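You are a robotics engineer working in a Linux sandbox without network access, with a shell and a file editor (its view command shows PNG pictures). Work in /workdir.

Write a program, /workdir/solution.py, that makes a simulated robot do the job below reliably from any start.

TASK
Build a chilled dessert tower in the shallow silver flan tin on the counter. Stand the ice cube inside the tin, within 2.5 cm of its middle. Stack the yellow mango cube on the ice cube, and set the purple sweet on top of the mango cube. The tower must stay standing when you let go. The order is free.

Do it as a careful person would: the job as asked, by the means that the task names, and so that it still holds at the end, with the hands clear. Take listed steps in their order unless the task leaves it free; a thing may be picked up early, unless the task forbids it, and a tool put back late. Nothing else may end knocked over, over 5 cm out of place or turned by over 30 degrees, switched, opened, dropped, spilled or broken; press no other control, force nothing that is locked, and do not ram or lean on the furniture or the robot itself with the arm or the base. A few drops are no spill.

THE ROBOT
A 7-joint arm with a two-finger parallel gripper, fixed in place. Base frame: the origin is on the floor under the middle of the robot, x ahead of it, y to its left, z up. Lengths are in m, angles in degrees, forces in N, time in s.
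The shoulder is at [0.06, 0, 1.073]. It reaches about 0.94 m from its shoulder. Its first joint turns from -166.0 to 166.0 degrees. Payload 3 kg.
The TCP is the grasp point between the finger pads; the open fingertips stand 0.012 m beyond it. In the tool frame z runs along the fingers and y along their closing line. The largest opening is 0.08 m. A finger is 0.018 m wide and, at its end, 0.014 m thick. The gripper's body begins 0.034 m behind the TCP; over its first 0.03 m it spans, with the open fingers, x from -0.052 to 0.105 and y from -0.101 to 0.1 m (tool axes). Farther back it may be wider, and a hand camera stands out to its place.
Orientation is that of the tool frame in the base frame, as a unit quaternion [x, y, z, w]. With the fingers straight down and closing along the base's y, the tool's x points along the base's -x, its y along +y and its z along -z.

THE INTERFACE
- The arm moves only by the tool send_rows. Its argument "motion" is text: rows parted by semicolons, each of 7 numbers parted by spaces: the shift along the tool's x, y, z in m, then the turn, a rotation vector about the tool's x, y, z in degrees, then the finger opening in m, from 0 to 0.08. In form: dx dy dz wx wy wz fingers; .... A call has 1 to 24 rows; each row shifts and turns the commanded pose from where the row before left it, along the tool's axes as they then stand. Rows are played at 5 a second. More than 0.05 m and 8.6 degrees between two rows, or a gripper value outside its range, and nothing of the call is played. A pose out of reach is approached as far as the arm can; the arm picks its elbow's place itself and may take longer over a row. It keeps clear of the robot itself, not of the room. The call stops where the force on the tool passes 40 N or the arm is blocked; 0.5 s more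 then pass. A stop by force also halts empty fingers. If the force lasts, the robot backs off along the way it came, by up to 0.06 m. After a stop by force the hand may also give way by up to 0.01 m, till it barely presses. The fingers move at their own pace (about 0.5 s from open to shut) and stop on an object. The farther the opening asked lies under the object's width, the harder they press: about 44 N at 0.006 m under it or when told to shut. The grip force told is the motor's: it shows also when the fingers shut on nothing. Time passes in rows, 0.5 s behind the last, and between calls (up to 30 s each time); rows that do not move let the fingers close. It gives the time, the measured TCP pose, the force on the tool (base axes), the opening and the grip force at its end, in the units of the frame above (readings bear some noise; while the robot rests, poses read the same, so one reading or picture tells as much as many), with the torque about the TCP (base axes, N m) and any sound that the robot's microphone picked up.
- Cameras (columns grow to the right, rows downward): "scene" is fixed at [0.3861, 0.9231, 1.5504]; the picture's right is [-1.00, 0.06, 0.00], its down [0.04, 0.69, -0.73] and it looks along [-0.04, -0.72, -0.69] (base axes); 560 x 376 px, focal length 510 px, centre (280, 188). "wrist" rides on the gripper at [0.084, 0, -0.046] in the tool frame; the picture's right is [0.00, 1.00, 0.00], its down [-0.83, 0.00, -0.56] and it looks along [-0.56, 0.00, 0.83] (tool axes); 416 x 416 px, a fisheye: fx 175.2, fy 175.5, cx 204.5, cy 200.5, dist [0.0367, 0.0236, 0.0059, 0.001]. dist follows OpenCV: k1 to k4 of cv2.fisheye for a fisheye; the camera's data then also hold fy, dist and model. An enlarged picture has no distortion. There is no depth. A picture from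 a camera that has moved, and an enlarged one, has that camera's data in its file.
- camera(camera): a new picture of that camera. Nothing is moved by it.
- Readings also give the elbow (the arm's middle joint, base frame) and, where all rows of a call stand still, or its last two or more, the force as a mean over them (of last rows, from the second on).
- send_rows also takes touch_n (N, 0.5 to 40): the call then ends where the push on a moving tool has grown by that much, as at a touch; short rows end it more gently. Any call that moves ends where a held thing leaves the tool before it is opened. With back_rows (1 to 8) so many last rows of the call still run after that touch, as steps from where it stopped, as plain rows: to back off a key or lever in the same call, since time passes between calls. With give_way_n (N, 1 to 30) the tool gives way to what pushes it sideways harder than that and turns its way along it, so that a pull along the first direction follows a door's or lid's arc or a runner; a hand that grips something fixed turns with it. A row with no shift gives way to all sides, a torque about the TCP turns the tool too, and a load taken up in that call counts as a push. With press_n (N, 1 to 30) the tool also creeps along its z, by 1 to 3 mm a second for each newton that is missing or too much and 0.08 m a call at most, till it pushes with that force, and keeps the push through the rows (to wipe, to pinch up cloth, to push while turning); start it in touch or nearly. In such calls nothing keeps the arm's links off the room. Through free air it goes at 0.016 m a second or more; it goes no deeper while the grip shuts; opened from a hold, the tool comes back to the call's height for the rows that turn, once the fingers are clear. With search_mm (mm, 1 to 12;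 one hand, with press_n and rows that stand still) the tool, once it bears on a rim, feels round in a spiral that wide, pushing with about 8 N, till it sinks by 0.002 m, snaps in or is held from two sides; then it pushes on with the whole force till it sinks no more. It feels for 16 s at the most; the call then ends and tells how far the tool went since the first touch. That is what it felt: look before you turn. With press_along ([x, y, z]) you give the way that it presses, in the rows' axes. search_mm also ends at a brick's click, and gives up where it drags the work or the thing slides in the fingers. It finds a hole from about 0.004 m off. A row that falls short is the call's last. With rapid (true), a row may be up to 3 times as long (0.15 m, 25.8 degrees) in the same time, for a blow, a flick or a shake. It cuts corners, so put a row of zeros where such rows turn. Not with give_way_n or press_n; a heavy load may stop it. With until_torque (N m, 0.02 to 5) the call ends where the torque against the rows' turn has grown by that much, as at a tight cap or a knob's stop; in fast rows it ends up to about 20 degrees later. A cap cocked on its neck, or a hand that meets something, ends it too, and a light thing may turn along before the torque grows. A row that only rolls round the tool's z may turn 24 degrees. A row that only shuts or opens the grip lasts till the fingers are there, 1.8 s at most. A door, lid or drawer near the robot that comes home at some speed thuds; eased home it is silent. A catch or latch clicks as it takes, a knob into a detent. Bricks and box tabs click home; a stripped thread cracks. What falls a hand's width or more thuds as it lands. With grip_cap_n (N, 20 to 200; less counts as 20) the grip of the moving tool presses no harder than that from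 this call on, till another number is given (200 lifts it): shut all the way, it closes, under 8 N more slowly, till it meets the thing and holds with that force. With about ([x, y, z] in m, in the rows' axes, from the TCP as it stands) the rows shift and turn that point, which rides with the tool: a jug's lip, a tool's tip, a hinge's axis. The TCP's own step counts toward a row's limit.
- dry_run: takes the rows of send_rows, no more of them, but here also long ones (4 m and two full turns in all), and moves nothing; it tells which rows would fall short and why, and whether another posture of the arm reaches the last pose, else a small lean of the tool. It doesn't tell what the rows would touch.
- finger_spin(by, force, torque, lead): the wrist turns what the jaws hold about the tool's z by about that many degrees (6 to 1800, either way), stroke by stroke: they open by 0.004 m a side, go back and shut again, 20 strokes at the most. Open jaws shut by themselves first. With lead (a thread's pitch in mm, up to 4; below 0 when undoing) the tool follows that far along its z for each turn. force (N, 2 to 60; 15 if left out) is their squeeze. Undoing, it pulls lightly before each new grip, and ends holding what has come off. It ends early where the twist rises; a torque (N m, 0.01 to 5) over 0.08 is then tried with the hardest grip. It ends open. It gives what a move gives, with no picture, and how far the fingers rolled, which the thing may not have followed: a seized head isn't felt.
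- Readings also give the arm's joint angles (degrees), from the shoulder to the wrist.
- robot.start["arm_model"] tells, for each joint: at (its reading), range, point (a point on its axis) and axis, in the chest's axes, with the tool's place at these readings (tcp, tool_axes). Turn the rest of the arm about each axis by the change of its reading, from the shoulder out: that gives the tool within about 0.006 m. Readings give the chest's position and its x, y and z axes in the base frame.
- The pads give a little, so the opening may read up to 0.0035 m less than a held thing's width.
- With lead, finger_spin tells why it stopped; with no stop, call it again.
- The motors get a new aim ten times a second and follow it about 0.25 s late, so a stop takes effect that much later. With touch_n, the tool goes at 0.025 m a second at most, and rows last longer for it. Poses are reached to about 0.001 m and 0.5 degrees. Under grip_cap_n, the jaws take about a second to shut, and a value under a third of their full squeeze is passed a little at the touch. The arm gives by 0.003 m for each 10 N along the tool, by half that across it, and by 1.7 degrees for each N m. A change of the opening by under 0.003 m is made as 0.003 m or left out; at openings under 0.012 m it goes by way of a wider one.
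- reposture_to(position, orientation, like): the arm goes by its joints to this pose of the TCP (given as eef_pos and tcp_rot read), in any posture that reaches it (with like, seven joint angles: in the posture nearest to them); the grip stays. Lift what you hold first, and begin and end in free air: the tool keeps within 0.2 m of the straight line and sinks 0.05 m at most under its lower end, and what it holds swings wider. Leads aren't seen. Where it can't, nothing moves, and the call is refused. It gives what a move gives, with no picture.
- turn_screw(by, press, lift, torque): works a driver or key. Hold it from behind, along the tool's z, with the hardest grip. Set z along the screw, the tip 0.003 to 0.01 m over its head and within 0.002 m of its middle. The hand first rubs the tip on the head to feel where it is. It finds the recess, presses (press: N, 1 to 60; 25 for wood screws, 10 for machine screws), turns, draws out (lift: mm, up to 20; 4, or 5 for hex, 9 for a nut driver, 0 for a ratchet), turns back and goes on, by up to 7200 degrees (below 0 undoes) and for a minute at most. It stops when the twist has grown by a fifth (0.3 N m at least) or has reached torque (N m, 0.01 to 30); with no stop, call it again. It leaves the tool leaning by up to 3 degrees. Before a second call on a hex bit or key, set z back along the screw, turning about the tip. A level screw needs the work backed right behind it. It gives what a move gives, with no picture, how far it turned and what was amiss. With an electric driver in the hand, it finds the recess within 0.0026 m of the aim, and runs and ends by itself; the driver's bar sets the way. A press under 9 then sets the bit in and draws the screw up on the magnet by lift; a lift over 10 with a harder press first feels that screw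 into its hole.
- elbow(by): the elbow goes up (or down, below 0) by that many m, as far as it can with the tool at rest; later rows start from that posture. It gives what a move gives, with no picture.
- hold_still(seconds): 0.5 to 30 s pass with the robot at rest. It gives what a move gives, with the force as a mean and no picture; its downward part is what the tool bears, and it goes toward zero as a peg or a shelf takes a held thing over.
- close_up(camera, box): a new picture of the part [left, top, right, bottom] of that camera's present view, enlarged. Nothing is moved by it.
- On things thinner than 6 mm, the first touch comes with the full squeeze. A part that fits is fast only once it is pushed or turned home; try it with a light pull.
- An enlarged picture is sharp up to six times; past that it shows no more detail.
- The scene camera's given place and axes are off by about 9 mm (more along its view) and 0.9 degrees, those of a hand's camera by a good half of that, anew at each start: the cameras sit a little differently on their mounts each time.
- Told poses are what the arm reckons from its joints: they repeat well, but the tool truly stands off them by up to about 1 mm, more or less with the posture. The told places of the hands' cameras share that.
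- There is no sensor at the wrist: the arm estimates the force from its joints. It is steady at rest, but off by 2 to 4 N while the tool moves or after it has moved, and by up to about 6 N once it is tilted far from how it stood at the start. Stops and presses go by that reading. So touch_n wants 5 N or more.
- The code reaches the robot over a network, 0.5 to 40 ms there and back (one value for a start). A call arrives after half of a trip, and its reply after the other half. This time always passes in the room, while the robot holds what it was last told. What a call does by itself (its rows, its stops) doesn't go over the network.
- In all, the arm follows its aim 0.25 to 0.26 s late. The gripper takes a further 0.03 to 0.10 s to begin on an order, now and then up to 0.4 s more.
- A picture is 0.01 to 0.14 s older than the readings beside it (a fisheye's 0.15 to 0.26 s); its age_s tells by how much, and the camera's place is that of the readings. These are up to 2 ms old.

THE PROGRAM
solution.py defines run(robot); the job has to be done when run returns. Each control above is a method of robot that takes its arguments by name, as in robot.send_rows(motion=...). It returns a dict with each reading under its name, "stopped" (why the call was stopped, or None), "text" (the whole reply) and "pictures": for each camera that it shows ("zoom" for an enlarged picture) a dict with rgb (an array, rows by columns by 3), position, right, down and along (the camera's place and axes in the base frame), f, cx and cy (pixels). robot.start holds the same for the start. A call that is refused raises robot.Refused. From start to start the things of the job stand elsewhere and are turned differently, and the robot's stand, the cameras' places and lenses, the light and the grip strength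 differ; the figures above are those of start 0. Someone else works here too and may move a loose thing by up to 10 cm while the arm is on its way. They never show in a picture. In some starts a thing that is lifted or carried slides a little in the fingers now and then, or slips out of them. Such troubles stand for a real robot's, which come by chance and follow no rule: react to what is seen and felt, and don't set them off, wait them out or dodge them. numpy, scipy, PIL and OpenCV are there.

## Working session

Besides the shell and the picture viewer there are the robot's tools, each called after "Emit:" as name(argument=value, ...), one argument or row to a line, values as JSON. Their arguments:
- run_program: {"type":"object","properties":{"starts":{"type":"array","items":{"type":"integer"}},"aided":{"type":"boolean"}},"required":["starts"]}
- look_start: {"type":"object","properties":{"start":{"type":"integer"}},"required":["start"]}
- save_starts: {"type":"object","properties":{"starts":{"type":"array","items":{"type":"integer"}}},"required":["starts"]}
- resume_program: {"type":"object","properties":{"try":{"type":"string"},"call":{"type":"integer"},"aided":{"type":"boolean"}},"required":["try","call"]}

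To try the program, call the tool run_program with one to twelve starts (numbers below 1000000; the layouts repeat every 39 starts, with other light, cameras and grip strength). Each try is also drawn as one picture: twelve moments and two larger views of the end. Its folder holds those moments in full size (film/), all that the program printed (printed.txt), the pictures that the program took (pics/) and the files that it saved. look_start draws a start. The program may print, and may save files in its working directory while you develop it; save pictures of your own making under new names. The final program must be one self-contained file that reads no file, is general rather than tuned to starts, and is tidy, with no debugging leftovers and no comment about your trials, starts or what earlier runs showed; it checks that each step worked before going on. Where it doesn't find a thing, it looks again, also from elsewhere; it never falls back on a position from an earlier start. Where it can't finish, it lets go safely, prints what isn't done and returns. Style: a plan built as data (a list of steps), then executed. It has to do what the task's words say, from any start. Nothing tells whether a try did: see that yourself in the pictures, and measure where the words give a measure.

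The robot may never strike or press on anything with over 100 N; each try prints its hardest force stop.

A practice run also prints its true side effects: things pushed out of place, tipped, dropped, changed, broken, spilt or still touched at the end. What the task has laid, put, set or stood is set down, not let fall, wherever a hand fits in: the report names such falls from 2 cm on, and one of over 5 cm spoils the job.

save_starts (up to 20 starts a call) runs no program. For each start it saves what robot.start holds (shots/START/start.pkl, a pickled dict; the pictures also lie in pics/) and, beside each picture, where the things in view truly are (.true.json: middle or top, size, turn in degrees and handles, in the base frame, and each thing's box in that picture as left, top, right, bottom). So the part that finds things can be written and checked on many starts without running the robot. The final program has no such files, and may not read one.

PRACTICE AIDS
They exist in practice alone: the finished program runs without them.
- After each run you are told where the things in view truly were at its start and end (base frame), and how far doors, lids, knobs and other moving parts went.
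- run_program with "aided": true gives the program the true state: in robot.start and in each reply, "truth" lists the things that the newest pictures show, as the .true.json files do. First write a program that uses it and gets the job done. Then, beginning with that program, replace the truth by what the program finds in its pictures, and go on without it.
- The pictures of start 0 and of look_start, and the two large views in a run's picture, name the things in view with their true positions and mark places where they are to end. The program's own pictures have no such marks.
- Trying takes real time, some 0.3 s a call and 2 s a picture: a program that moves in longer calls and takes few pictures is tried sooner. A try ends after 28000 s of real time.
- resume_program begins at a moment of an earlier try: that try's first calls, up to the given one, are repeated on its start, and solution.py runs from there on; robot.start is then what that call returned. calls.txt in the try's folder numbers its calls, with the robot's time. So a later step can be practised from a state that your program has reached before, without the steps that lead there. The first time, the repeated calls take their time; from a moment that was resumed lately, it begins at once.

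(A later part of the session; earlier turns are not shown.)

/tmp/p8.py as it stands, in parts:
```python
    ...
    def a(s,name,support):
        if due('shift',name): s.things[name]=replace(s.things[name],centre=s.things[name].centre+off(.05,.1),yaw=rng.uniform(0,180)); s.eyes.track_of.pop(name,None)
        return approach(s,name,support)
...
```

```bash
cd /workdir && cat dev/p2_vision.py dev/p3_eyes.py
```

```text
# ------------------------------------------------------------------ matching outlines in pictures

# A thing's tint is the smaller of two weighted sums of red, green and blue.
TINTS = {
    "mango": ((0.0, 1.0, -1.0), (3.0, -2.5, -0.5)),
    "sweet": ((0.15, -1.0, 0.85), (3.0, -3.0, 0.0)),
    "lime": ((0.0, 1.0, -1.0), (-2.5, 2.5, 0.0)),
}
BEVELS = {"ice": 0.0042, "mango": 0.0043, "sweet": 0.005, "lime": 0.012}
WRAPPER_END = (0.010, 0.0178, 0.0026)


def tint(name, rgb):
    return np.maximum((rgb @ np.float32(TINTS[name]).T).min(axis=-1), 0)


class Picture:
    """A picture with its camera; `mount` is a shift and a turn that correct the camera's data."""

    def __init__(self, data, mount=np.zeros(6)):
        self.data = data
        self.rgb = data["rgb"].astype(np.float32)
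        self.told = np.array(data["position"]), np.column_stack([data["right"], data["down"], data["along"]])
        self.eye, self.axes = mounted(*self.told, mount)
        self.fields = {}

    def project(self, points):
        data = self.data
        x, y, z = np.moveaxis(((points - self.eye) @ self.axes).astype(np.float32), -1, 0)
        if "dist" in data:
            aside = np.hypot(x, y) + 1e-9
            angle = np.arctan2(aside, z)
            scale = angle * np.polyval([*data["dist"][::-1], 1.0], angle * angle) / aside
        else:
            scale = 1 / np.maximum(z, 1e-3)
        pixels = [x * scale * data["f"] + data["cx"], y * scale * data.get("fy", data["f"]) + data["cy"]]
        return np.stack(pixels, axis=-1).astype(np.float32) - 0.5

    def shows(self, points):
        """Which of the points lie in the picture, short of its margin and of the hand."""
        pixels, limit = self.project(points), np.array(self.rgb.shape[1::-1]) - 8
        rays = unit(points - self.eye) @ self.axes
        clear = (rays[..., 2] > 0.5) & (rays[..., 1] < 0.55 * rays[..., 2]) if "dist" in self.data else rays[..., 2] > 0
        return clear & (pixels > 8).all(axis=-1) & (pixels < limit).all(axis=-1)

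    def scale(self, point):
        """Pixels to the metre at this point."""
        across = 0.001 * unit(np.cross(point - self.eye, self.axes[:, :2].T))
        return float(np.linalg.norm(self.project(point + across) - self.project(point), axis=1).mean()) / 0.001

    def colour(self, point):
        """The name of the thing whose tint prevails around the point, if any."""
        pixels = self.project(grid(point, 0.008, 0.002))
        rgb = cv2.remap(self.rgb, pixels[None], None, cv2.INTER_LINEAR)[0]
        strengths = {name: np.median(tint(name, rgb) / (rgb.max(axis=1) + 20)) for name in TINTS}
        return max(strengths, key=strengths.get) if max(strengths.values()) > 0.35 else None

    def edges(self, name, blur):
        """For a coloured thing, unit gradients of its tint; else edge directions with doubled angles."""
        key = name in TINTS and name, blur
        if key not in self.fields:
            image = tint(name, self.rgb)[..., None] if name in TINTS else self.rgb
            image = cv2.GaussianBlur(image, (0, 0), blur).reshape(image.shape)
            down, right = np.gradient(image * 2.5 * blur, axis=(0, 1))
            strength = np.sqrt((right ** 2 + down ** 2).mean(axis=2))
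            peak = cv2.dilate(strength, np.ones((2 * int(2 * blur) + 1,) * 2, np.uint8))
            if name in TINTS:
                field = np.dstack([right, down]) / (peak + 12)[..., None]
            else:
                field = np.dstack([(right ** 2 - down ** 2).mean(axis=2), (2 * right * down).mean(axis=2)])
                field /= (peak ** 2 + 5 ** 2)[..., None]
            self.fields[key] = field.astype(np.float32)
        return self.fields[key]

    def match(self, name, size, centres, axes, blur):
        """How well the thing's outline lies on edges of the picture (1 at best), for many poses."""
        eyes = np.einsum("nij,ni->nj", axes, self.eye - centres).astype(np.float32)
        points, tangents, weights = outline(name, size, eyes, 2 if len(centres) > 500 else 6)
        back = axes.transpose(0, 2, 1)
        pixels = self.project(centres[:, None] + points @ back)
        run = self.project(centres[:, None] + (points + 0.001 * tangents) @ back) - pixels
        length = np.hypot(run[..., 0], run[..., 1]) + 1e-6
        across, down = -run[..., 1] / length, run[..., 0] / length
        if name not in TINTS:
            across, down = across ** 2 - down ** 2, 2 * across * down
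        found = cv2.remap(self.edges(name, blur), pixels, None, cv2.INTER_LINEAR)
        weights = weights * length
        return (weights * (found[..., 0] * across + found[..., 1] * down)).sum(axis=1) / (weights.sum(axis=1) + 1e-9)


def mounted(eye, axes, mount):
    return eye + axes @ mount[:3], axes @ Rotation.from_rotvec(mount[3:]).as_matrix()


@cache
def box_edges(size, bevel, middle, count):
    """Samples along a bevelled box's edges: core point, both faces' normals, tangent and length."""
    half, basis = np.array(size) / 2 - bevel, np.eye(3)
    rows = [(middle + (2 * (i + 0.5) / count - 1) * half[k] * basis[k]
             + a * half[k - 2] * basis[k - 2] + b * half[k - 1] * basis[k - 1],
             a * basis[k - 2], b * basis[k - 1], a * b * basis[k], np.full(3, half[k] / count))
            for k in range(3) for a in (-1, 1) for b in (-1, 1) for i in range(count)]
    return np.array(rows, np.float32).transpose(1, 0, 2)


def box_outline(size, bevel, middle, eyes, count):
    """Points, clockwise tangents and weights along the silhouette of a bevelled box."""
    cores, first, second, tangents, lengths = box_edges(size, bevel, middle, count)
    to_first = eyes @ first.T - (cores * first).sum(axis=1)
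    to_second = eyes @ second.T - (cores * second).sum(axis=1)
    share = bevel / (np.hypot(to_first, to_second) + 1e-9)
    points = cores + (share * np.abs(to_second))[..., None] * first + (share * np.abs(to_first))[..., None] * second
    return points, -np.sign(to_first)[..., None] * tangents, (to_first * to_second < 0) * lengths[:, 0]


def sweet_outline(size, eyes, count):
    """The silhouettes of the body and of the wrapper's two flat ends, less the edges where they meet."""
    end = WRAPPER_END if size[1] > size[2] else (WRAPPER_END[0], WRAPPER_END[2], WRAPPER_END[1])
    parts = [box_outline(size, BEVELS["sweet"], (0, 0, 0), eyes, count)]
    parts += [box_outline(end, 0.001, (side * (SWEET_LENGTH - end[0]) / 2, 0, 0), eyes, count // 2) for side in (-1, 1)]
    points, tangents, weights = (np.concatenate(pieces, axis=1) for pieces in zip(*parts))
    return points, tangents, weights * ((tangents[..., 0] != 0) | (np.abs(points[..., 0]) > size[0] / 2 + 0.003))


def tin_outline(eyes, count):
    """Both edges of the tin's flat rim, and the part of its floor's edge that shows."""
    angles = np.linspace(0, 2 * np.pi, 8 * count, endpoint=False)
    circle = np.column_stack([np.cos(angles), np.sin(angles)])
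    rings = np.array([np.insert(circle * half, 2, z - TIN_HEIGHT / 2, axis=1) for half, z in
                      ((TIN_RIM, TIN_HEIGHT), (TIN_MOUTH, TIN_HEIGHT), (TIN_FLOOR, TIN_BASE))])
    tangents = (np.roll(rings, -1, axis=1) - np.roll(rings, 1, axis=1)).reshape(-1, 3) / 0.02
    rays = eyes[:, None] - rings[2]
    exits = rings[2] + rays * (TIN_HEIGHT - TIN_BASE) / rays[..., 2:]
    shows = np.linalg.norm(exits[..., :2] / TIN_MOUTH, axis=-1) < 1
    weights = np.concatenate([np.ones(shows.shape), np.full(shows.shape, 0.5), shows], axis=1)
    return np.broadcast_to(rings.reshape(-1, 3), (*weights.shape, 3)), tangents, weights


def outline(name, size, eyes, count):
    """The thing's outline in its own frame, as seen from each of the eyes."""
    if name == "tin":
        return tin_outline(eyes, count)
    if name == "sweet":
        return sweet_outline(size, eyes, count)
    return box_outline(size, BEVELS[name], (0, 0, 0), eyes, count)


def blur_for(step, scale):
    """The smoothing, in pixels, that suits a search in steps of this many metres."""
    return max(1.0, 2 ** (np.round(2 * np.log2(0.6 * step * scale)) / 2))


def climb(picture, thing, axes, freedoms, step):
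    """Refine a pose along the given freedoms (rows: shift and turn); return centre, axes and score."""
    moves = np.array(list(product((0, -1, 1), repeat=len(freedoms)))) @ np.array(freedoms)
    centre, scale = thing.centre, picture.scale(thing.centre)
    while step > 0.00012:
        turns = Rotation.from_rotvec(step * moves[:, 3:] / (0.4 * thing.size[0])).as_matrix()
        for _ in range(4):
            centres, rotations = centre + step * moves[:, :3], turns @ axes
            scores = picture.match(thing.name, thing.size, centres, rotations, blur_for(step, scale))
            best = scores.argmax()
            centre, axes = centres[best], rotations[best]
            if best == 0:
                break
        step /= 2
    return centre, axes, float(scores[best])


def settle(picture, thing, step, loose=False):
    """The thing, moved over its level to where it fits the picture; if loose, also along the line of sight."""
    freedoms = [(1, 0, 0, 0, 0, 0), (0, 1, 0, 0, 0, 0), (0, 0, 0, 0, 0, 1)]
    if loose:
        freedoms.append((*(thing.centre - picture.eye) / thing.size[0], 0, 0, 0))
    centre, axes, score = climb(picture, thing, turned(thing.yaw), freedoms, step)
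    return replace(thing, centre=centre, yaw=np.degrees(np.arctan2(axes[1, 0], axes[0, 0])), score=score)


def polish(picture, thing, loose=False):
    """The thing at the very best fit in its close neighbourhood."""
    spots = grid(thing.centre, 0.004, 0.0004)
    axes = np.broadcast_to(turned(thing.yaw), (len(spots), 3, 3))
    scores = picture.match(thing.name, thing.size, spots, axes, blur_for(0.0004, picture.scale(thing.centre)))
    return settle(picture, replace(thing, centre=spots[scores.argmax()]), 0.0005, loose)


def grid(middle, reach, step):
    ticks = step * np.arange(-(reach // step), reach // step + 1)
    offsets = np.stack(np.meshgrid(ticks, ticks, [0.0]), axis=-1).reshape(-1, 3)
    return middle + offsets[np.linalg.norm(offsets, axis=1) <= reach]


def search(picture, name, size, spots, step, count, loose=False):
    """The best separate matches for the thing with its centre near one of the spots, best first."""
    spots = spots[picture.shows(spots)]
    if not len(spots):
        return []
    period = 90 if size[0] == size[1] else 180
    yaws = np.linspace(0, period, int(np.ceil(np.radians(period) * 0.35 * size[0] / step)), endpoint=False)
    blur = blur_for(step, picture.scale(np.median(spots, axis=0)))
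    batches = np.array_split(spots, 1 + len(spots) // 4000)
    scores = np.array([np.concatenate([
        picture.match(name, size, batch, np.broadcast_to(turned(yaw), (len(batch), 3, 3)), blur)
        for batch in batches]) for yaw in yaws])
    best, found = scores.max(axis=0), []
    while len(found) < count and best.max() > 0:
        at = best.argmax()
        found.append(settle(picture, Thing(name, spots[at], yaws[scores[:, at].argmax()], size), step / 2, loose))
        best[np.linalg.norm(spots - spots[at], axis=1) < 1.5 * step + 0.15 * size[0]] = 0
    return sorted(found, key=score_of, reverse=True)


def score_of(thing):
    return thing.score


# ------------------------------------------------------------------ keeping track of the things

NAMES = ("tin", "sweet", "mango", "lime", "ice")
NEEDED = ("tin", "ice", "mango", "sweet")
SURE = {"tin": 0.34, "ice": 0.52, "mango": 0.48, "sweet": 0.36, "lime": 0.42}
MOUNT_DOUBT = np.array([0.004, 0.004, 0.007, 0.007, 0.007, 0.007])


@dataclass(frozen=True)
class Sighting:
    """A thing's centre in the hand camera's frame, with the camera's told pose and the centre's known height."""
    eye: np.ndarray
    axes: np.ndarray
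    seen: np.ndarray
    height: float

    def centre(self, mount):
        eye, axes = mounted(self.eye, self.axes, mount)
        return at_level(eye, axes @ self.seen, self.height)


def at_level(eye, ray, height):
    return eye + ray * (height - eye[2]) / ray[2]


def calibrate(tracks):
    """The hand camera's mount that brings together the sightings in each track of one resting thing."""
    index, eyes, axes, seen = (np.array(column) for column in zip(*(
        (number, one.eye, one.axes, one.seen) for number, track in enumerate(tracks) for one in track)))
    centres = np.array([track[0].centre(np.zeros(6)) for track in tracks])
    ranges = np.linalg.norm(seen, axis=1, keepdims=True)

    def misfit(values):
        mount, points = values[:6], centres + np.insert(values[6:].reshape(-1, 2), 2, 0, axis=1)
        true_eyes, true_axes = mounted(eyes, axes, mount)
        expected = np.einsum("ni,nij->nj", points[index] - true_eyes, true_axes)
        aside = (unit(expected) - unit(seen)) * ranges / 0.0005
        along = (np.linalg.norm(expected, axis=1, keepdims=True) / ranges - 1) / 0.012
        return np.concatenate([aside.ravel(), along.ravel(), mount / MOUNT_DOUBT])

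    values = np.zeros(6 + 2 * len(tracks))
    for loss in ("soft_l1", "cauchy"):
        values = least_squares(misfit, values, loss=loss, f_scale=1.5, x_scale=0.001, max_nfev=60).x
    return values[:6]


def within_reach(points):
    """Which of the points lie in the arm's working ring, not behind the robot."""
    radius = np.linalg.norm((points - SHOULDER)[:, :2], axis=1)
    return (radius > 0.28) & (radius < 1.02) & (points[:, 0] - SHOULDER[0] > -0.5 * radius)


def coarse_step(name):
    return 0.008 if name == "tin" else 0.005


class Eyes:
    """Finds the things in pictures and remembers where they rest."""

    def __init__(self, robot):
        self.robot = robot
        self.mount = np.zeros(6)
        self.calibrated = False
        self.things = {}
        self.tracks = []
        self.track_of = {}
        self.tumbled = set()

    def others(self, name):
        return [thing for thing in self.things.values() if thing.name != name]

    def covered(self, name):
        return name != "tin" and name in self.things and any(map(self.things[name].bears, self.others(name)))

    def assume(self, thing):
        """Remember a thing at a new place; what stands in the tin goes along with it."""
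        old = self.things.get(thing.name)
        if old and thing.name == "tin" and apart(old.centre, thing.centre) > 0.008:
            turn = wrap(thing.yaw - old.yaw, 180)
            for other in self.others("tin"):
                if old.spans(other.centre) and other.foot > old.foot + 0.002:
                    centre = thing.centre + turned(turn) @ (other.centre - old.centre)
                    self.assume(replace(other, centre=centre, yaw=other.yaw + turn))
        self.things[thing.name] = thing
        self.track_of.pop(thing.name, None)

    def forget(self, name):
        self.things.pop(name, None)
        self.track_of.pop(name, None)

    def hints(self, names):
        """Rough places of those of the named things that the scene camera shows."""
        picture = Picture(self.robot.camera(camera="scene")["pictures"]["scene"])
        found = [thing for name in names for thing in self.candidates(picture, name, SHOULDER, 1.0)[:1]
                 if thing.score > SURE[name] + 0.06 * (name not in TINTS)]
        anchors = list(self.things.values()) or sorted(found, key=lambda thing: thing.name not in TINTS)[:1]
        return {thing.name: thing.centre for thing in found
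                if any(apart(thing.centre, anchor.centre) < 0.5 for anchor in anchors)}

    def wide(self):
        return Picture(self.robot.camera(camera="wrist")["pictures"]["wrist"], self.mount)

    def close_up(self, wide, point, reach):
        pixel, half = wide.project(point), max(reach * wide.scale(point), 35)
        if half > 105:
            return wide
        box = np.clip([pixel - half, pixel + half], 0, wide.rgb.shape[1::-1])
        reply = self.robot.close_up(camera="wrist", box=[int(value) for value in box.ravel()])
        return Picture(reply["pictures"]["zoom"], self.mount)

    def sizes(self, name):
        """The ways in which the thing may stand."""
        if name not in self.tumbled:
            return [self.things[name].size if name in self.things else SIZES[name]]
        return sorted({size for size in permutations(SIZES[name])
                       if size[0] >= size[1] and (name != "sweet" or size[0] == SIZES[name][0])})

    def candidates(self, picture, name, middle, reach):
        """Where the thing may be, on the counter around `middle` or on another thing; best first."""
        step, found = coarse_step(name), []
        for size in self.sizes(name):
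            spots = [grid(np.array([*middle[:2], COUNTER]), reach, step)]
            if name in self.tumbled:
                spots += [grid(np.array([*other.centre[:2], other.seat]), 0.012, step) for other in self.others(name)]
            spots = np.concatenate(spots) + size[2] / 2 * UP
            found += search(picture, name, size, spots[within_reach(spots)], step, 5)
        likely = [thing for thing in found if thing.score > 0.7 * SURE[name]
                  and not (name == "ice" and picture.colour(thing.centre))]
        return sorted(likely, key=score_of, reverse=True)

    def rested(self, fit, eye):
        """The fitted thing, moved along the line of sight onto what it stands on; None if nothing is there."""
        def on(level):
            return replace(fit, centre=at_level(eye, fit.centre - eye, level + fit.size[2] / 2))

        distance = np.linalg.norm(fit.centre - eye)
        under = [other for other in self.others(fit.name) if fit.name != "tin" and other.spans(on(other.seat).centre)]
        levels = [other.seat for other in under]
        if all(other.name != "tin" for other in under):
            levels += [COUNTER, HOB] if self.calibrated and distance < 0.2 else [COUNTER]
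        level = min(levels, key=lambda z: abs(z - fit.foot) + 0.003 * (z == HOB))
        return on(level) if abs(level - fit.foot) < (0.05 if self.calibrated else 0.1) * distance else None

    def measure(self, wide, guess):
        """Fit the thing near the guess in an enlarged picture and remember it; tell whether it is there."""
        name, step = guess.name, coarse_step(guess.name) / 2
        doubt = 0.012 if self.calibrated else 0.025
        picture = self.close_up(wide, guess.centre, (0.07 if name == "tin" else 0.03) + doubt)
        fits = [polish(picture, guess, True)]
        for size, loose in product(self.sizes(name), (False, True)):
            spots = grid(replace(guess, size=size).on(guess.foot).centre, doubt, step)
            fits += [polish(picture, polish(picture, fit, loose), True)
                     for fit in search(picture, name, size, spots, step, 2, loose)[:1]]
        for fit in sorted(fits, key=score_of, reverse=True):
            thing = self.rested(fit, picture.eye)
            if thing and fit.score > SURE[name] and not (name == "ice" and picture.colour(fit.centre)):
                self.note(thing, Sighting(*picture.told, (fit.centre - picture.eye) @ picture.axes, thing.centre[2]))
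                return True
        return False

    def note(self, thing, sighting):
        old, track = self.things.get(thing.name), self.track_of.get(thing.name)
        limit = 0.006 if self.calibrated else 0.035
        if not track or apart(old.centre, thing.centre) > limit or abs(old.centre[2] - thing.centre[2]) > 0.001:
            track = []
            self.tracks.append(track)
        track.append(sighting)
        self.assume(thing)
        self.track_of[thing.name] = track

    def locate(self, wide, name):
        """Seek the thing where it was last known, then all over the picture; tell whether it was found."""
        last = self.things.get(name)
        if last and wide.shows(last.centre) and self.measure(wide, last):
            return True
        return any(self.measure(wide, guess) for guess in self.candidates(wide, name, wide.eye, 0.45)[:3])

    def glance(self, wide, names):
        """Notice whether any of the named things on the counter has been moved."""
        for old in [self.things[name] for name in names if name in self.things]:
            if old.foot < COUNTER + 0.002 and wide.shows(old.centre):
                for new in self.candidates(wide, old.name, old.centre, 0.13)[:1]:
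                    if new.score > SURE[old.name] + 0.1 and apart(new.centre, old.centre) > 0.006:
                        self.assume(new)

    def look(self, names, also=()):
        """Measure the named things from where the hand is, and glance at others; return the names found."""
        wide = self.wide()
        self.glance(wide, also)
        found = {name for name in names if not self.covered(name) and self.locate(wide, name)}
        if found:
            self.mount = calibrate(self.tracks)
            for name, track in self.track_of.items():
                self.things[name] = replace(self.things[name], centre=track[-1].centre(self.mount))
        return found
```

```bash
cd /workdir && cat dev/p4_job.py dev/p8_inject.py dev/p9_debug.py dev/build.sh dev/inj.sh
```

```text
# ------------------------------------------------------------------ doing the job

VIEWS = ((-260, 1.12), (-180, 1.14), (-90, 1.09))
HOVER, STAND_OFF, HEADROOM = 0.07, 0.045, 0.013
TOLERANCES = {"ice": 0.017, "mango": 0.006, "sweet": 0.006}
ATTEMPTS = 8


class Cook:
    """Carries out the steps of the plan; each raises Trouble if its check fails."""

    def __init__(self, robot):
        self.arm = Arm(robot)
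        self.eyes = Eyes(robot)
        self.things = self.eyes.things
        self.grasp = None

    def get_ready(self):
        """Face the counter in a plain posture, going round the robot's mast if that bars the way."""
        for detour in ((), ROUND_THE_MAST):
            with suppress(self.arm.robot.Refused):
                for joints in (*detour, READY):
                    self.arm.take_posture(joints)
                return
        print("The arm keeps its posture.")

    def spots(self, seen):
        """Places to look at: amid the things, then at each missing one, then all along the counter."""
        hints = {**self.eyes.hints([name for name in NEEDED if name not in self.things]),
                 **{name: thing.centre for name, thing in self.things.items()}}
        for view in VIEWS:
            points = list({**hints, **{name: self.things[name].centre for name in seen}}.values())
            if points:
                yield (np.min(points, axis=0) + np.max(points, axis=0)) / 2, view
        for name in NEEDED:
            if name not in seen:
                hint = {**hints, **self.eyes.hints([name])}.get(name)
                yield from ((hint, view) for view in VIEWS if hint is not None and name not in seen)
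        yield from product([SHOULDER + 0.55 * direction(angle) for angle in (55, 85, 25)], VIEWS)

    def survey(self):
        """Find everything from several sides, which also shows how the hand camera really sits."""
        eyes, seen = self.eyes, set()
        for number, (spot, (turn, height)) in enumerate(self.spots(seen), 1):
            outward = max(0.42 - apart(spot, SHOULDER), 0) * direction(bearing(spot))
            with suppress(OutOfReach):
                self.arm.travel(Pose(spot + outward, bearing(spot) + turn).at_height(height))
            seen |= eyes.look([name for name in NAMES if not (eyes.calibrated and name in seen)])
            seen |= {name for name in ("mango", "ice") if "sweet" in seen and eyes.covered(name)}
            repeats = sum(len(track) - 1 for track in eyes.tracks)
            eyes.calibrated |= number >= len(VIEWS) and repeats >= 4
            if eyes.calibrated and seen >= set(NEEDED):
                return
        for name in set(NEEDED) - seen:
            eyes.forget(name)

    def stands(self, name, support):
        """Whether the thing is known to stand well on its support."""
        if name not in self.things or support not in self.things:
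            return False
        thing, base = self.things[name], self.things[support]
        slack = 0.006 if self.eyes.covered(name) else 0.0
        return base.bears(thing) and apart(thing.centre, base.centre) < TOLERANCES[name] + slack

    def stack(self, name, support):
        """Take the thing, set it on the support and see that it stands there."""
        if self.stands(name, support):
            return
        for needed in (name, support):
            if needed not in self.things:
                raise Hopeless(f"the {needed} is nowhere to be seen")
        if self.eyes.covered(name):
            raise Hopeless(f"something lies on the {name}")
        self.take(self.approach(name, support))
        self.set_down(self.bring(support))
        if not (self.eyes.look([name]) and self.stands(name, support)):
            self.eyes.tumbled.update(TOLERANCES)
            raise Trouble(f"the {name} does not stand well on the {support}")

    def approach(self, name, support):
        """Come down to just over the thing, looking on the way until it lies as expected; return the grasp."""
        arm = self.arm
        for _ in range(5):
            grasp = choose_grasp(self.things[name], self.things[support], self.eyes.others(name), arm.pose.heading)
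            arm.opening = FULL_OPENING
            arm.travel(grasp.pose.shifted(HOVER * UP))
            if self.still_fits(grasp):
                grasp = grasp.following(self.things[name])
                arm.opening = grasp.opening
                arm.move(grasp.pose.at_height(tcp_height(grasp.thing.top + 0.01, grasp.pose.lean)))
                if self.still_fits(grasp):
                    return grasp.following(self.things[name])
                arm.move(arm.pose.shifted(0.04 * UP))
        raise Trouble(f"the {name} does not keep still")

    def still_fits(self, grasp):
        """Look at the thing and its neighbours; tell whether they are as they were when the grasp was chosen."""
        name, before = grasp.thing.name, {**self.things, grasp.thing.name: grasp.thing}
        if not self.eyes.look([name], also=[other for other in NAMES if other != name]):
            raise Trouble(f"the {name} is no longer in view")
        thing = self.things[name]
        turn = wrap(thing.yaw - grasp.thing.yaw, 90 if thing.size[0] == thing.size[1] else 180)
        return (thing.size == grasp.thing.size and abs(turn) < 8
                and all(np.linalg.norm(self.things[key].centre - old.centre) < 0.005 for key, old in before.items()))

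    def take(self, grasp):
        """Feel down around the thing, dodging what the fingers land on, and grip it."""
        arm, thing = self.arm, grasp.thing
        ahead, narrow = direction(grasp.pose.heading), grasp.width + 0.005
        for shift, opening in ((0.0, grasp.opening), (0.0, narrow), (0.005, narrow), (-0.005, narrow)):
            goal = grasp.pose.shifted(shift * ahead)
            if opening != arm.opening:
                arm.grip(opening)
            arm.move(goal.at_height(arm.point[2]), step=0.005)
            if not arm.feel(goal, 0.003):
                break
            stuck = arm.pose
            arm.move(stuck.shifted(0.003 * UP))
        else:
            if stuck.point[2] > tcp_height(thing.top - 0.004, stuck.lean):
                self.eyes.tumbled.add(thing.name)
                raise Trouble(f"the fingers do not get down around the {thing.name}")
            arm.move(stuck.shifted(0.0005 * UP))
        arm.grip(0.0)
        self.grasp = replace(grasp, pose=arm.pose, width=max(grasp.width, arm.width))
        self.eyes.forget(thing.name)
        if abs(arm.width + 0.0015 - grasp.width) > 0.006:
            self.eyes.tumbled.add(thing.name)
            raise Trouble(f"the grip on the {thing.name} has the wrong width")

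    def holding(self):
        return self.grasp is not None and self.arm.width > 0.008

    def carry(self, goal):
        """Take the held thing to over the goal, no higher than it takes to clear what is in the way."""
        arm, rise = self.arm, self.grasp.rise
        low = max(COUNTER + TIN_HEIGHT + HEADROOM + rise, self.grasp.pose.point[2] + HEADROOM)

        def cleared(pose):
            tops = [thing.top + HEADROOM + rise - max(apart(pose.point, thing.centre) - 0.08, 0) / 2
                    for thing in self.things.values()]
            return pose.at_height(max(pose.point[2], *tops))

        start = arm.pose.at_height(low)
        across = [cleared(pose) for pose in path(start, [goal.at_height(low)], 0.02)]
        arm.go(path(arm.pose, [cleared(start)], 0.012) + across)
        self.check_hold()

    def check_hold(self):
        if not self.holding():
            raise Trouble(f"the {self.grasp.thing.name} slipped out")

    def place_on(self, support):
        pose = cheapest(places(self.grasp, self.things[support], list(self.things.values()), self.arm.pose.heading))[1]
        if pose is None:
            raise Trouble(f"the {support} is out of reach with this grasp")
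        return pose

    def bring(self, support):
        """Carry the thing to just short of the support and measure that; return the pose that sets it down."""
        also = [] if support == "tin" else ["tin"]
        for _ in range(4):
            expected, place = self.things[support], self.place_on(support)
            self.carry(place.shifted(-STAND_OFF * direction(place.heading)))
            if not self.eyes.look([support], also):
                self.arm.move(place.shifted(0.13 * UP))
                self.eyes.look(["tin"] if also else [])
                if not self.eyes.look([support]):
                    raise Trouble(f"the {support} is no longer in view")
            elif np.linalg.norm(self.things[support].centre - expected.centre) < 0.012:
                if not all(self.stands(*pair) for pair in pairs_below(support)):
                    raise Trouble(f"the {support} has left its place")
                return self.place_on(support)
        raise Trouble(f"the {support} does not keep still")

    def set_down(self, place):
        """Lower the held thing until it touches, then let go and rise."""
        self.carry(place)
        if self.arm.point[2] > place.point[2] + HEADROOM + 0.002 and self.arm.feel(place.shifted(HEADROOM * UP), 0.004):
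            raise Trouble(f"something is in the way of the {self.grasp.thing.name}")
        touched = self.arm.feel(place.shifted(-0.009 * UP), 0.001)
        self.check_hold()
        if not touched:
            raise Trouble(f"nothing bears the {self.grasp.thing.name}")
        self.release(place.point[2])

    def release(self, height):
        """Open the fingers a little and draw them straight up; `height` is the TCP's as the thing should rest."""
        arm, grasp, self.grasp = self.arm, self.grasp, None
        self.eyes.assume(grasp.held_at(arm.pose.at_height(height)))
        arm.grip(grasp.width + RELEASE_GAP)
        arm.move(arm.pose.shifted(HOVER * UP), step=0.01)
        arm.grip(FULL_OPENING)

    def inspect(self):
        """Draw the hand clear, and see that the whole tower still stands."""
        self.arm.move(self.arm.pose.shifted(0.05 * UP))
        self.arm.robot.hold_still(seconds=2)
        if self.eyes.look(["tin", "sweet"]) != {"tin", "sweet"} or self.undone():
            self.eyes.tumbled.update(TOLERANCES)
            raise Trouble("the tower is not seen standing")

    def undone(self):
        return [step for step in PLAN if step.action == "stack" and not self.stands(*step.things)]

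    def withdraw(self):
        """After trouble: put back what is held, and raise the open hand."""
        arm, grasp = self.arm, self.grasp
        if self.holding():
            with suppress(Trouble):
                if apart(arm.point, grasp.pose.point) > 0.003:
                    self.carry(grasp.pose)
            if arm.point[2] > grasp.pose.point[2] + 0.001:
                arm.feel(arm.pose.at_height(grasp.pose.point[2] - 0.003), 0.002)
        if self.holding():
            self.release(grasp.pose.point[2])
        elif grasp:
            self.grasp = None
            self.eyes.tumbled.update(TOLERANCES)
            self.eyes.assume(grasp.held_at(arm.pose).on(COUNTER))
        arm.move(arm.pose.at_height(max(arm.point[2], TRAVEL_HEIGHT + 0.08)), step=0.012)
        arm.grip(FULL_OPENING)


@dataclass(frozen=True)
class Step:
    action: str
    things: tuple = ()


PLAN = [
    Step("get_ready"),
    Step("survey"),
    Step("stack", ("ice", "tin")),
    Step("stack", ("mango", "ice")),
    Step("stack", ("sweet", "mango")),
    Step("inspect"),
]


def pairs_below(name):
    """The (thing, support) pairs of the plan from this thing down to the tin."""
    supports = dict(step.things for step in PLAN if step.action == "stack")
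    while name in supports:
        yield name, supports[name]
        name = supports[name]


def run(robot):
    cook = Cook(robot)
    for _ in range(ATTEMPTS):
        try:
            for step in PLAN:
                getattr(cook, step.action)(*step.things)
            print("Done: the tower stands in the tin.")
            return
        except (Trouble, robot.Refused) as trouble:
            print(f"Trouble: {trouble}.")
            with suppress(Trouble, robot.Refused):
                cook.withdraw()
            if isinstance(trouble, Hopeless):
                break
    undone = [f"the {step.things[0]} on the {step.things[1]}" for step in cook.undone()]
    print("Not done:", "; ".join(undone) or "the last check of the tower")


# ---- dev only: fault injection
_KINDS=KINDS
_run0=run
def run(robot):
    rng=np.random.default_rng([int(abs(v)*1e4) for v in robot.start['eef_pos']]+[SEED])
    todo=[(str(rng.choice(_KINDS)),str(n)) for n in rng.permutation(['ice','mango','sweet'])[:COUNT]]
    print('inject',todo)
    def due(kind,name):
        if (kind,name) in todo: todo.remove((kind,name)); _dbg('INJECT',kind,name); return True
    def drop(arm):
        arm.robot.send_rows(motion="0 0 0 0 0 0 0.06;0 0 0 0 0 0 0.06"); arm.grip(0.0); raise Trouble('a move was stopped (injected drop)')
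    def off(lo,hi): return rng.uniform(lo,hi)*direction(rng.uniform(0,360))
    carry,approach,bring,set_down,take=Cook.carry,Cook.approach,Cook.bring,Cook.set_down,Cook.take
    def c(s,goal):
        n=s.grasp.thing.name
        if due('drop_mid',n):
            f=rng.uniform(0,.9); here=s.arm.pose; g=goal.unwound()
            carry(s,Pose(here.point+f*(g.point-here.point),here.heading+f*(g.heading-here.heading),g.lean)); drop(s.arm)
        carry(s,goal)
        if due('drop_near',n): drop(s.arm)
    def a(s,name,support):
        if due('shift',name): s.things[name]=replace(s.things[name],centre=s.things[name].centre+off(.05,.1),yaw=rng.uniform(0,180)); s.eyes.track_of.pop(name,None)
        return approach(s,name,support)
    def b(s,support):
        if due('shift_tin',s.grasp.thing.name): t=s.things['tin']; s.eyes.assume(replace(t,centre=t.centre+off(.05,.1),yaw=t.yaw+rng.uniform(-30,30)))
        return bring(s,support)
    def d(s,place):
        n=s.grasp.thing.name
        if due('drop_top',n): carry(s,place.shifted(off(.005,.035))); drop(s.arm)
        if due('place_off',n): place=place.shifted(off(.007,.025))
        set_down(s,place)
    def t(s,g):
        if due('late',g.thing.name):
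            g=g.following(replace(g.thing,centre=g.thing.centre+off(.008,.04)))
        take(s,g)
    Cook.carry,Cook.approach,Cook.bring,Cook.set_down,Cook.take=c,a,b,d,t
    _run0(robot)


# ---- dev only
import pickle as _pk, time as _tm, traceback as _tb
_NM={'ice cube':'ice','frozen mango chunk':'mango','milk sweet':'sweet','flan mould':'tin','calamansi':'lime'}
class _Rec:
    def __init__(s,robot): s.r=robot; s.start=robot.start; s.log=[]; s.Refused=robot.Refused; s.truth={}; s.t=0
    def __getattr__(s,n):
        def f(**kw):
            r=getattr(s.r,n)(**kw); s.log.append((n,_TAG[0],kw,r)); s.t=r.get('t',s.t)
            if r.get('stopped') and 'as much as was asked' not in r['stopped'] or 'out of reach' in r['text']: _dbg('   stop:',r['stopped'],r['text'].split('out of reach')[1:])
            for t in r.get('truth',[]) if r.get('pictures') else []:
                if t['name'] in _NM: s.truth[_NM[t['name']]]=t
            return r
        return f
_TAG=['']; _F=[None]; _R=[None]
def _dbg(*a): print('%6.1f #%d'%(_R[0].t,len(_R[0].log)),*a,file=_F[0],flush=True)
def _fmt(t):
    s=f'{t.name} {np.round(t.centre*1000,1)} yaw {t.yaw:.0f} s{t.score:.2f}'+('' if t.size==SIZES[t.name] else f' size {t.size}')
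    tr=_R[0].truth.get(t.name)
    return s+(f" ERR {np.round(1000*(t.centre-tr['centre']),1)}" if tr else '')
def _wrap(cls,n,after=None):
    f=getattr(cls,n)
    def g(self,*a,**k):
        if cls is Cook: _TAG[0]=n+' '+' '.join(x for x in a if isinstance(x,str)); _dbg(_TAG[0])
        r=f(self,*a,**k)
        if after: after(self,r,*a)
        return r
    setattr(cls,n,g)
for _n in('get_ready','survey','inspect','withdraw','set_down','bring'): _wrap(Cook,_n)
_wrap(Cook,'approach',lambda s,r,*a:_dbg('  grasp',np.round(r.pose.point*1000),'rel %.0f lean %.0f'%(r.pose.heading-bearing(r.pose.point),r.pose.lean),r.width,r.opening))
_wrap(Cook,'take',lambda s,r,*a:_dbg('  width',s.arm.width,'lead %.1f'%(1000*s.grasp.lead),'off',np.round(1000*(s.grasp.pose.point-a[0].pose.point),1)))
_wrap(Arm,'feel',lambda s,r,*a:_dbg('  feel',r,np.round(1000*(s.point-a[0].point),1),s.reading['wrist_force']))
_wrap(Eyes,'rested',lambda s,r,*a:(r is None or a[0].score<SURE[a[0].name]) and _dbg('     rej',_fmt(a[0]),r is None))
_wrap(Eyes,'measure',lambda s,r,*a:_dbg('   measure',_fmt(s.things[a[1].name]) if r else 'FAILED '+_fmt(a[1])))
_wrap(Eyes,'look',lambda s,r,*a:_dbg('  look',sorted(r),np.round(s.mount[:3]*1000,1),np.round(np.degrees(s.mount[3:]),2),*([_fmt(s.things[n]) for n in r] if len(r)==1 else [])))
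_wrap(Eyes,'hints',lambda s,r,*a:_dbg('  hints',{k:np.round(v[:2],2).tolist() for k,v in r.items()}))
_run=run
def run(robot):
    _R[0]=_Rec(robot); _F[0]=open('dbg.txt','w')
    try: _run(_R[0])
    finally:
        print('t',_R[0].t,'calls',len(_R[0].log))
        _pk.dump((robot.start,_R[0].log),open('log.pkl','wb'))
cd /workdir; cat dev/p1_motion.py dev/p2_vision.py dev/p3_eyes.py dev/p4_job.py "$@" > solution.py; python -c "import solution"; rm -rf __pycache__; wc -l solution.py
# usage: inj.sh "kinds" count seed
cd /workdir; sed "s/_KINDS=KINDS/_KINDS='$1'.split()/; s/\[:COUNT\]/[:$2]/; s/+\[SEED\]/+[$3]/" dev/p8_inject.py > /tmp/p8.py; sh dev/build.sh /tmp/p8.py dev/p9_debug.py
```

```bash
cd /workdir && ls runs | sed 's/_start.*//' | sort | uniq -c | tail -8; ls runs/020_start5; cat dev/pick.py dev/calls.py; for s in 5 6 8 10 12; do echo == $s; cat runs/020_start$s/printed.txt | head -12; grep -n INJECT runs/020_start$s/dbg.txt; done
```

```text
      8 009
      1 011
      1 012
      8 016
     10 017
     12 018
     12 019
     12 020
calls.txt
dbg.txt
film
film.png
log.pkl
pics
printed.txt
solution.py
import sys,pickle,cv2,numpy as np,re,glob
# usage: pick.py kind regex runs...
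kind,pat=sys.argv[1:3]; ims=[]
for d in sys.argv[3:]:
  st,log=pickle.load(open(d+'/log.pkl','rb'))
  for n,tag,kw,r in log:
    for c,p in r.get('pictures',{}).items():
        if c==kind and re.search(pat,tag):
            i=p['rgb'][:,:,::-1]; k=320/max(i.shape); i=cv2.resize(i,None,fx=k,fy=k,interpolation=cv2.INTER_AREA)
            o=np.zeros((320,320,3),np.uint8); o[:i.shape[0],:i.shape[1]]=i
            cv2.putText(o,d.split('start')[-1]+' '+tag,(3,15),0,.5,(0,255,0),1); ims.append(o)
ims=ims[:25]+[ims[0]*0]*4
cv2.imwrite('dev/a.png',np.vstack([np.hstack(ims[r*5:r*5+5]) for r in range(len(ims)//5)]))
import sys,pickle,numpy as np
st,log=pickle.load(open(sys.argv[1]+'/log.pkl','rb'))
t0,t1=float(sys.argv[2]),float(sys.argv[3])
for n,tag,kw,r in log:
    if n=='send_rows' and t0<=r['t']<=t1:
        rows=np.array([[float(v) for v in x.split()] for x in kw['motion'].split(';')])
        print(r['t'],tag,len(rows),np.round(rows[:,:6].sum(0),3),r['eef_pos'],r['joint angles'],r['wrist_force'],r['gripper_width'],r['stopped'],[l for l in r['text'].split('\n') if not l.startswith(('t:','eef','tcp','wrist','grip','finger','joint','elbow','chest','stopped'))])
== 5
inject [('drop_top', 'sweet'), ('drop_near', 'ice')]
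Trouble: a move was stopped (injected drop).
Trouble: a move was stopped (injected drop).
Trouble: the sweet or the mango is out of reach.
Trouble: the sweet or the mango is out of reach.
Trouble: the sweet or the mango is out of reach.
Trouble: the sweet or the mango is out of reach.
Trouble: the sweet or the mango is out of reach.
Trouble: the sweet or the mango is out of reach.
Not done: the sweet on the mango
t 839.8 calls 548
32:  41.7 #35 INJECT drop_near ice
95: 146.8 #110 INJECT drop_top sweet
== 6
inject [('drop_top', 'ice'), ('drop_top', 'sweet')]
Trouble: a move was stopped (injected drop).
Trouble: a move was stopped (injected drop).
Trouble: the sweet is no longer in view.
Trouble: the sweet is no longer in view.
Trouble: the sweet is no longer in view.
Trouble: the sweet is no longer in view.
Trouble: the sweet is no longer in view.
Trouble: the sweet is no longer in view.
Not done: the sweet on the mango
t 415.2 calls 317
49:  44.6 #39 INJECT drop_top ice
89: 112.1 #91 INJECT drop_top sweet
== 8
inject [('shift', 'ice'), ('drop_top', 'sweet')]
Trouble: a move was stopped (injected drop).
Trouble: the sweet is no longer in view.
Trouble: the sweet is no longer in view.
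Trouble: the sweet is no longer in view.
Trouble: the sweet is no longer in view.
Trouble: the sweet is no longer in view.
Trouble: the sweet is no longer in view.
Trouble: the sweet is no longer in view.
Not done: the sweet on the mango
t 1121.6 calls 678
22:  26.6 #26 INJECT shift ice
75: 111.3 #90 INJECT drop_top sweet
== 10
inject [('shift', 'ice'), ('shift_tin', 'sweet')]
Trouble: the mango is no longer in view.
Trouble: the mango is no longer in view.
Trouble: the mango is no longer in view.
Trouble: the mango is no longer in view.
Trouble: the mango is no longer in view.
Trouble: the mango is no longer in view.
Trouble: the mango is no longer in view.
Trouble: the mango is no longer in view.
Not done: the mango on the ice; the sweet on the mango
t 274.5 calls 269
22:  25.5 #25 INJECT shift ice
75: 111.5 #97 INJECT shift_tin sweet
== 12
inject [('drop_near', 'mango'), ('drop_mid', 'ice')]
Trouble: a move was stopped (injected drop).
Trouble: a move was stopped (injected drop).
Trouble: the mango is no longer in view.
Trouble: the mango is no longer in view.
Trouble: the mango is no longer in view.
Trouble: the mango is no longer in view.
Trouble: the mango is no longer in view.
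Trouble: the mango is no longer in view.
Not done: the mango on the ice; the sweet on the mango
t 323.4 calls 248
31:  36.2 #32 INJECT drop_mid ice
70: 114.3 #88 INJECT drop_near mango
```

```bash
cd /workdir && for d in runs/018_start*; do echo $d $(grep -A3 ' set_down' $d/dbg.txt | grep 'feel True' | sed 's/.*feel True \[\([^]]*\)\].*/\1/' | awk '{print $3-9}') $(grep '^t ' $d/printed.txt); done; sed -n 1,80p runs/018_start85/dbg.txt | cut -c1-170
```

```text
runs/018_start171 -0.3 0.3 -1.1 t 128.9 calls 103
runs/018_start302 -0.4 2.1 -0.5 t 124.1 calls 97
runs/018_start372 0 0 0 t 114.3 calls 94
runs/018_start38 0.2 -0.1 -0.4 t 126.8 calls 100
runs/018_start71 0 -0.3 -0.6 t 107.0 calls 95
runs/018_start85 -0.1 -0.2 -0.4 t 111.2 calls 90
runs/018_start87 -0.1 -0.6 -0.5 t 110.1 calls 95
runs/018_start92 -0.3 -0.9 -1.2 t 120.2 calls 100
runs/018_start94 -0.2 -0.3 -0.9 t 111.3 calls 94
runs/018_start95 0.1 5.1 -0.5 t 130.3 calls 101
runs/018_start96 0 -0.4 -0.5 t 114.5 calls 95
runs/018_start97 -0.1 -0.2 -0.3 t 115.2 calls 96
   0.0 #0 come_forward 
   0.0 #0 survey 
   0.0 #1   hints {'tin': [0.46, 0.52], 'ice': [0.46, 0.66], 'mango': [0.55, 0.22], 'sweet': [0.29, 0.42]}
   9.3 #4    measure tin [468.4 491.2 918. ] yaw 173 s0.65
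   9.3 #5    measure sweet [296.6 389.  906.5] yaw 74 s0.67
   9.3 #6    measure mango [562.8 183.1 910. ] yaw 134 s0.72
   9.3 #7    measure lime [611.7 533.3 913. ] yaw 6 s0.63
   9.3 #8    measure ice [468.9 638.6 913. ] yaw 9 s0.92
   9.3 #8   look ['ice', 'lime', 'mango', 'sweet', 'tin'] [ 0.  -0.2  0.7] [-0.01  0.17  0.11]
  17.3 #11    measure tin [471.3 503.1 918. ] yaw 174 s0.65
  17.3 #12    measure sweet [299.5 402.3 906.5] yaw 74 s0.66
  17.3 #13    measure mango [564.3 197.7 910. ] yaw 133 s0.77
  17.3 #14    measure lime [614.5 546.3 913. ] yaw 34 s0.66
  17.3 #15    measure ice [471.3 650.8 913. ] yaw 8 s0.91
  17.3 #15   look ['ice', 'lime', 'mango', 'sweet', 'tin'] [ 2. -8. -4.] [0.   0.35 0.12]
  23.6 #19    measure tin [462.9 498.  918. ] yaw 174 s0.57
  23.6 #20    measure sweet [290.6 397.4 906.5] yaw 74 s0.50
  23.6 #21    measure lime [605.  541.2 913. ] yaw 55 s0.63
  23.6 #22    measure ice [462.3 645.8 913. ] yaw 9 s0.92
  23.6 #22   look ['ice', 'lime', 'sweet', 'tin'] [ 2.4 -7.9 -4.3] [0.02 0.28 0.13]
  23.6 #22 approach ice tin
  29.7 #26    measure ice [463.1 647.  913. ] yaw 9 s0.94
  29.7 #26   look ['ice'] [ 2.6 -8.1 -4.4] [-0.01  0.21  0.22] ice [463.  646.9 913. ] yaw 9 s0.94
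  31.5 #29    measure ice [462.9 646.9 913. ] yaw 9 s0.93
  31.5 #29   look ['ice'] [ 2.6 -8.3 -4.2] [-0.03  0.21  0.22] ice [463.  646.5 913. ] yaw 9 s0.93
  31.5 #29   grasp [463. 647. 921.] rel -139 lean 0 0.03 0.041999999999999996
  31.5 #29 take 
  35.3 #31   feel False [ 0.1  0.1 -0.2] [-0.3, 0.5, -0.2]
  36.4 #32   width 0.0292 lead -0.3 off [ 0.1 -0.2 -0.2]
  36.4 #32 bring tin
  39.5 #34    measure tin [462.3 498.5 918. ] yaw 174 s0.45
  39.5 #34   look ['tin'] [ 2.5 -8.3 -4.2] [-0.03  0.23  0.21] tin [462.4 498.5 918. ] yaw 174 s0.45
  39.5 #34 set_down 
  43.5 #36   feel False [-0.2  0.2  0.8] [0.2, 0.5, 1.1]
  47.9 #37   feel True [-0.4  0.7  8.9] [0.8, 0.5, 1.5]
  53.0 #43    measure ice [463.  499.3 917. ] yaw -5 s0.72
  53.0 #43   look ['ice'] [ 2.5 -8.3 -4.2] [-0.03  0.23  0.21] ice [463.  499.3 917. ] yaw -5 s0.72
  53.0 #43 approach mango ice
  57.0 #46    measure mango [554.3 194.4 910. ] yaw 133 s0.74
  57.0 #46   look ['mango'] [ 2.3 -8.5 -3.9] [-0.05  0.26  0.29] mango [554.3 194.1 910. ] yaw 133 s0.74
  58.4 #49    measure mango [552.9 192.9 910. ] yaw 133 s0.75
  58.4 #49   look ['mango'] [ 2.1 -8.3 -4.1] [-0.03  0.27  0.34] mango [553.1 192.9 910. ] yaw 133 s0.75
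  58.4 #49   grasp [553. 193. 916.] rel -159 lean 0 0.028 0.04
  58.4 #49 take 
  61.9 #51   feel False [-0.7  0.1  0. ] [0.7, 0.3, 0.8]
  63.0 #52   width 0.026 lead -0.5 off [-0.7  0.1 -0.4]
  63.0 #52 bring ice
  69.1 #56    measure ice [463.5 499.2 917. ] yaw 84 s0.88
  69.1 #56   look ['ice'] [ 2.1 -8.4 -4.1] [-0.03  0.26  0.34] ice [463.5 499.2 917. ] yaw 84 s0.88
  69.1 #56 set_down 
  72.2 #58   feel False [-0.5  0.3 -0.3] [-0.1, 1.3, 1.1]
  76.3 #59   feel True [-0.5  0.9  8.8] [-0.3, 0.6, 1.9]
  82.0 #65    measure mango [464.2 501.8 940. ] yaw -6 s0.75
  82.0 #65   look ['mango'] [ 2.1 -8.4 -4.1] [-0.03  0.26  0.34] mango [464.2 501.8 940. ] yaw -6 s0.75
  82.0 #65 approach sweet mango
  85.2 #68    measure sweet [291.6 397.7 906.5] yaw 74 s0.65
  85.2 #68   look ['sweet'] [ 2.3 -8.4 -3.9] [-0.04  0.25  0.31] sweet [291.4 397.7 906.5] yaw 74 s0.65
  86.7 #71    measure sweet [291.4 397.9 906.5] yaw 74 s0.62
  86.7 #71   look ['sweet'] [ 2.4 -8.4 -3.9] [-0.04  0.24  0.3 ] sweet [291.3 397.9 906.5] yaw 74 s0.62
  86.7 #71   grasp [291. 398. 914.] rel -166 lean 0 0.02 0.032
  86.7 #71 take 
  90.2 #73   feel False [0.4 0.8 0.4] [0.3, 0.9, 0.4]
  91.3 #74   width 0.0192 lead 0.9 off [0.4 0.8 0.4]
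  91.3 #74 bring mango
  95.5 #77    measure mango [463.6 501.7 940. ] yaw 173 s0.73
  95.5 #77   look ['mango'] [ 2.4 -8.4 -3.9] [-0.04  0.24  0.29] mango [463.6 501.7 940. ] yaw 173 s0.73
  95.5 #77 set_down 
 102.5 #80   feel True [-0.5  0.4  8.6] [0.3, -0.6, 1.5]
 107.1 #85    measure sweet [464.2 501.8 956.5] yaw 83 s0.64
 107.1 #85   look ['sweet'] [ 2.4 -8.4 -4. ] [-0.04  0.24  0.3 ] sweet [464.2 501.8 956.5] yaw 83 s0.64
 107.1 #85 inspect 
 111.2 #89    measure tin [462.8 498.8 918. ] yaw 173 s0.51
 111.2 #90    measure sweet [464.2 501.8 956.5] yaw 83 s0.61
 111.2 #90   look ['sweet', 'tin'] [ 2.4 -8.4 -4. ] [-0.04  0.24  0.3 ]
```

```bash
cd /workdir && sh dev/build.sh dev/p9_debug.py && python dev/pick.py wrist 'approach (sweet|mango)' runs/020_start6 >/dev/null; python - <<'E'
import cv2,numpy as np,glob
ims=[]
for s in (5,6,8,10,12):
    import pickle
    st,log=pickle.load(open(f'runs/020_start{s}/log.pkl','rb'))
    z=[(n,tag,r) for n,tag,kw,r in log if r.get('pictures')]
    row=[]
    for want in ('zoom','wrist'):
        c=[r['pictures'][want]['rgb'] for n,tag,r in z if want in r['pictures'] and (want=='wrist' or 1)]
        for i in (-1,-4):
            row.append(cv2.resize(c[i][:,:,::-1],(300,300)))
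    ims.append(np.hstack(row))
cv2.imwrite('dev/a.png',np.vstack(ims))
E
```

```text
1138 solution.py
```

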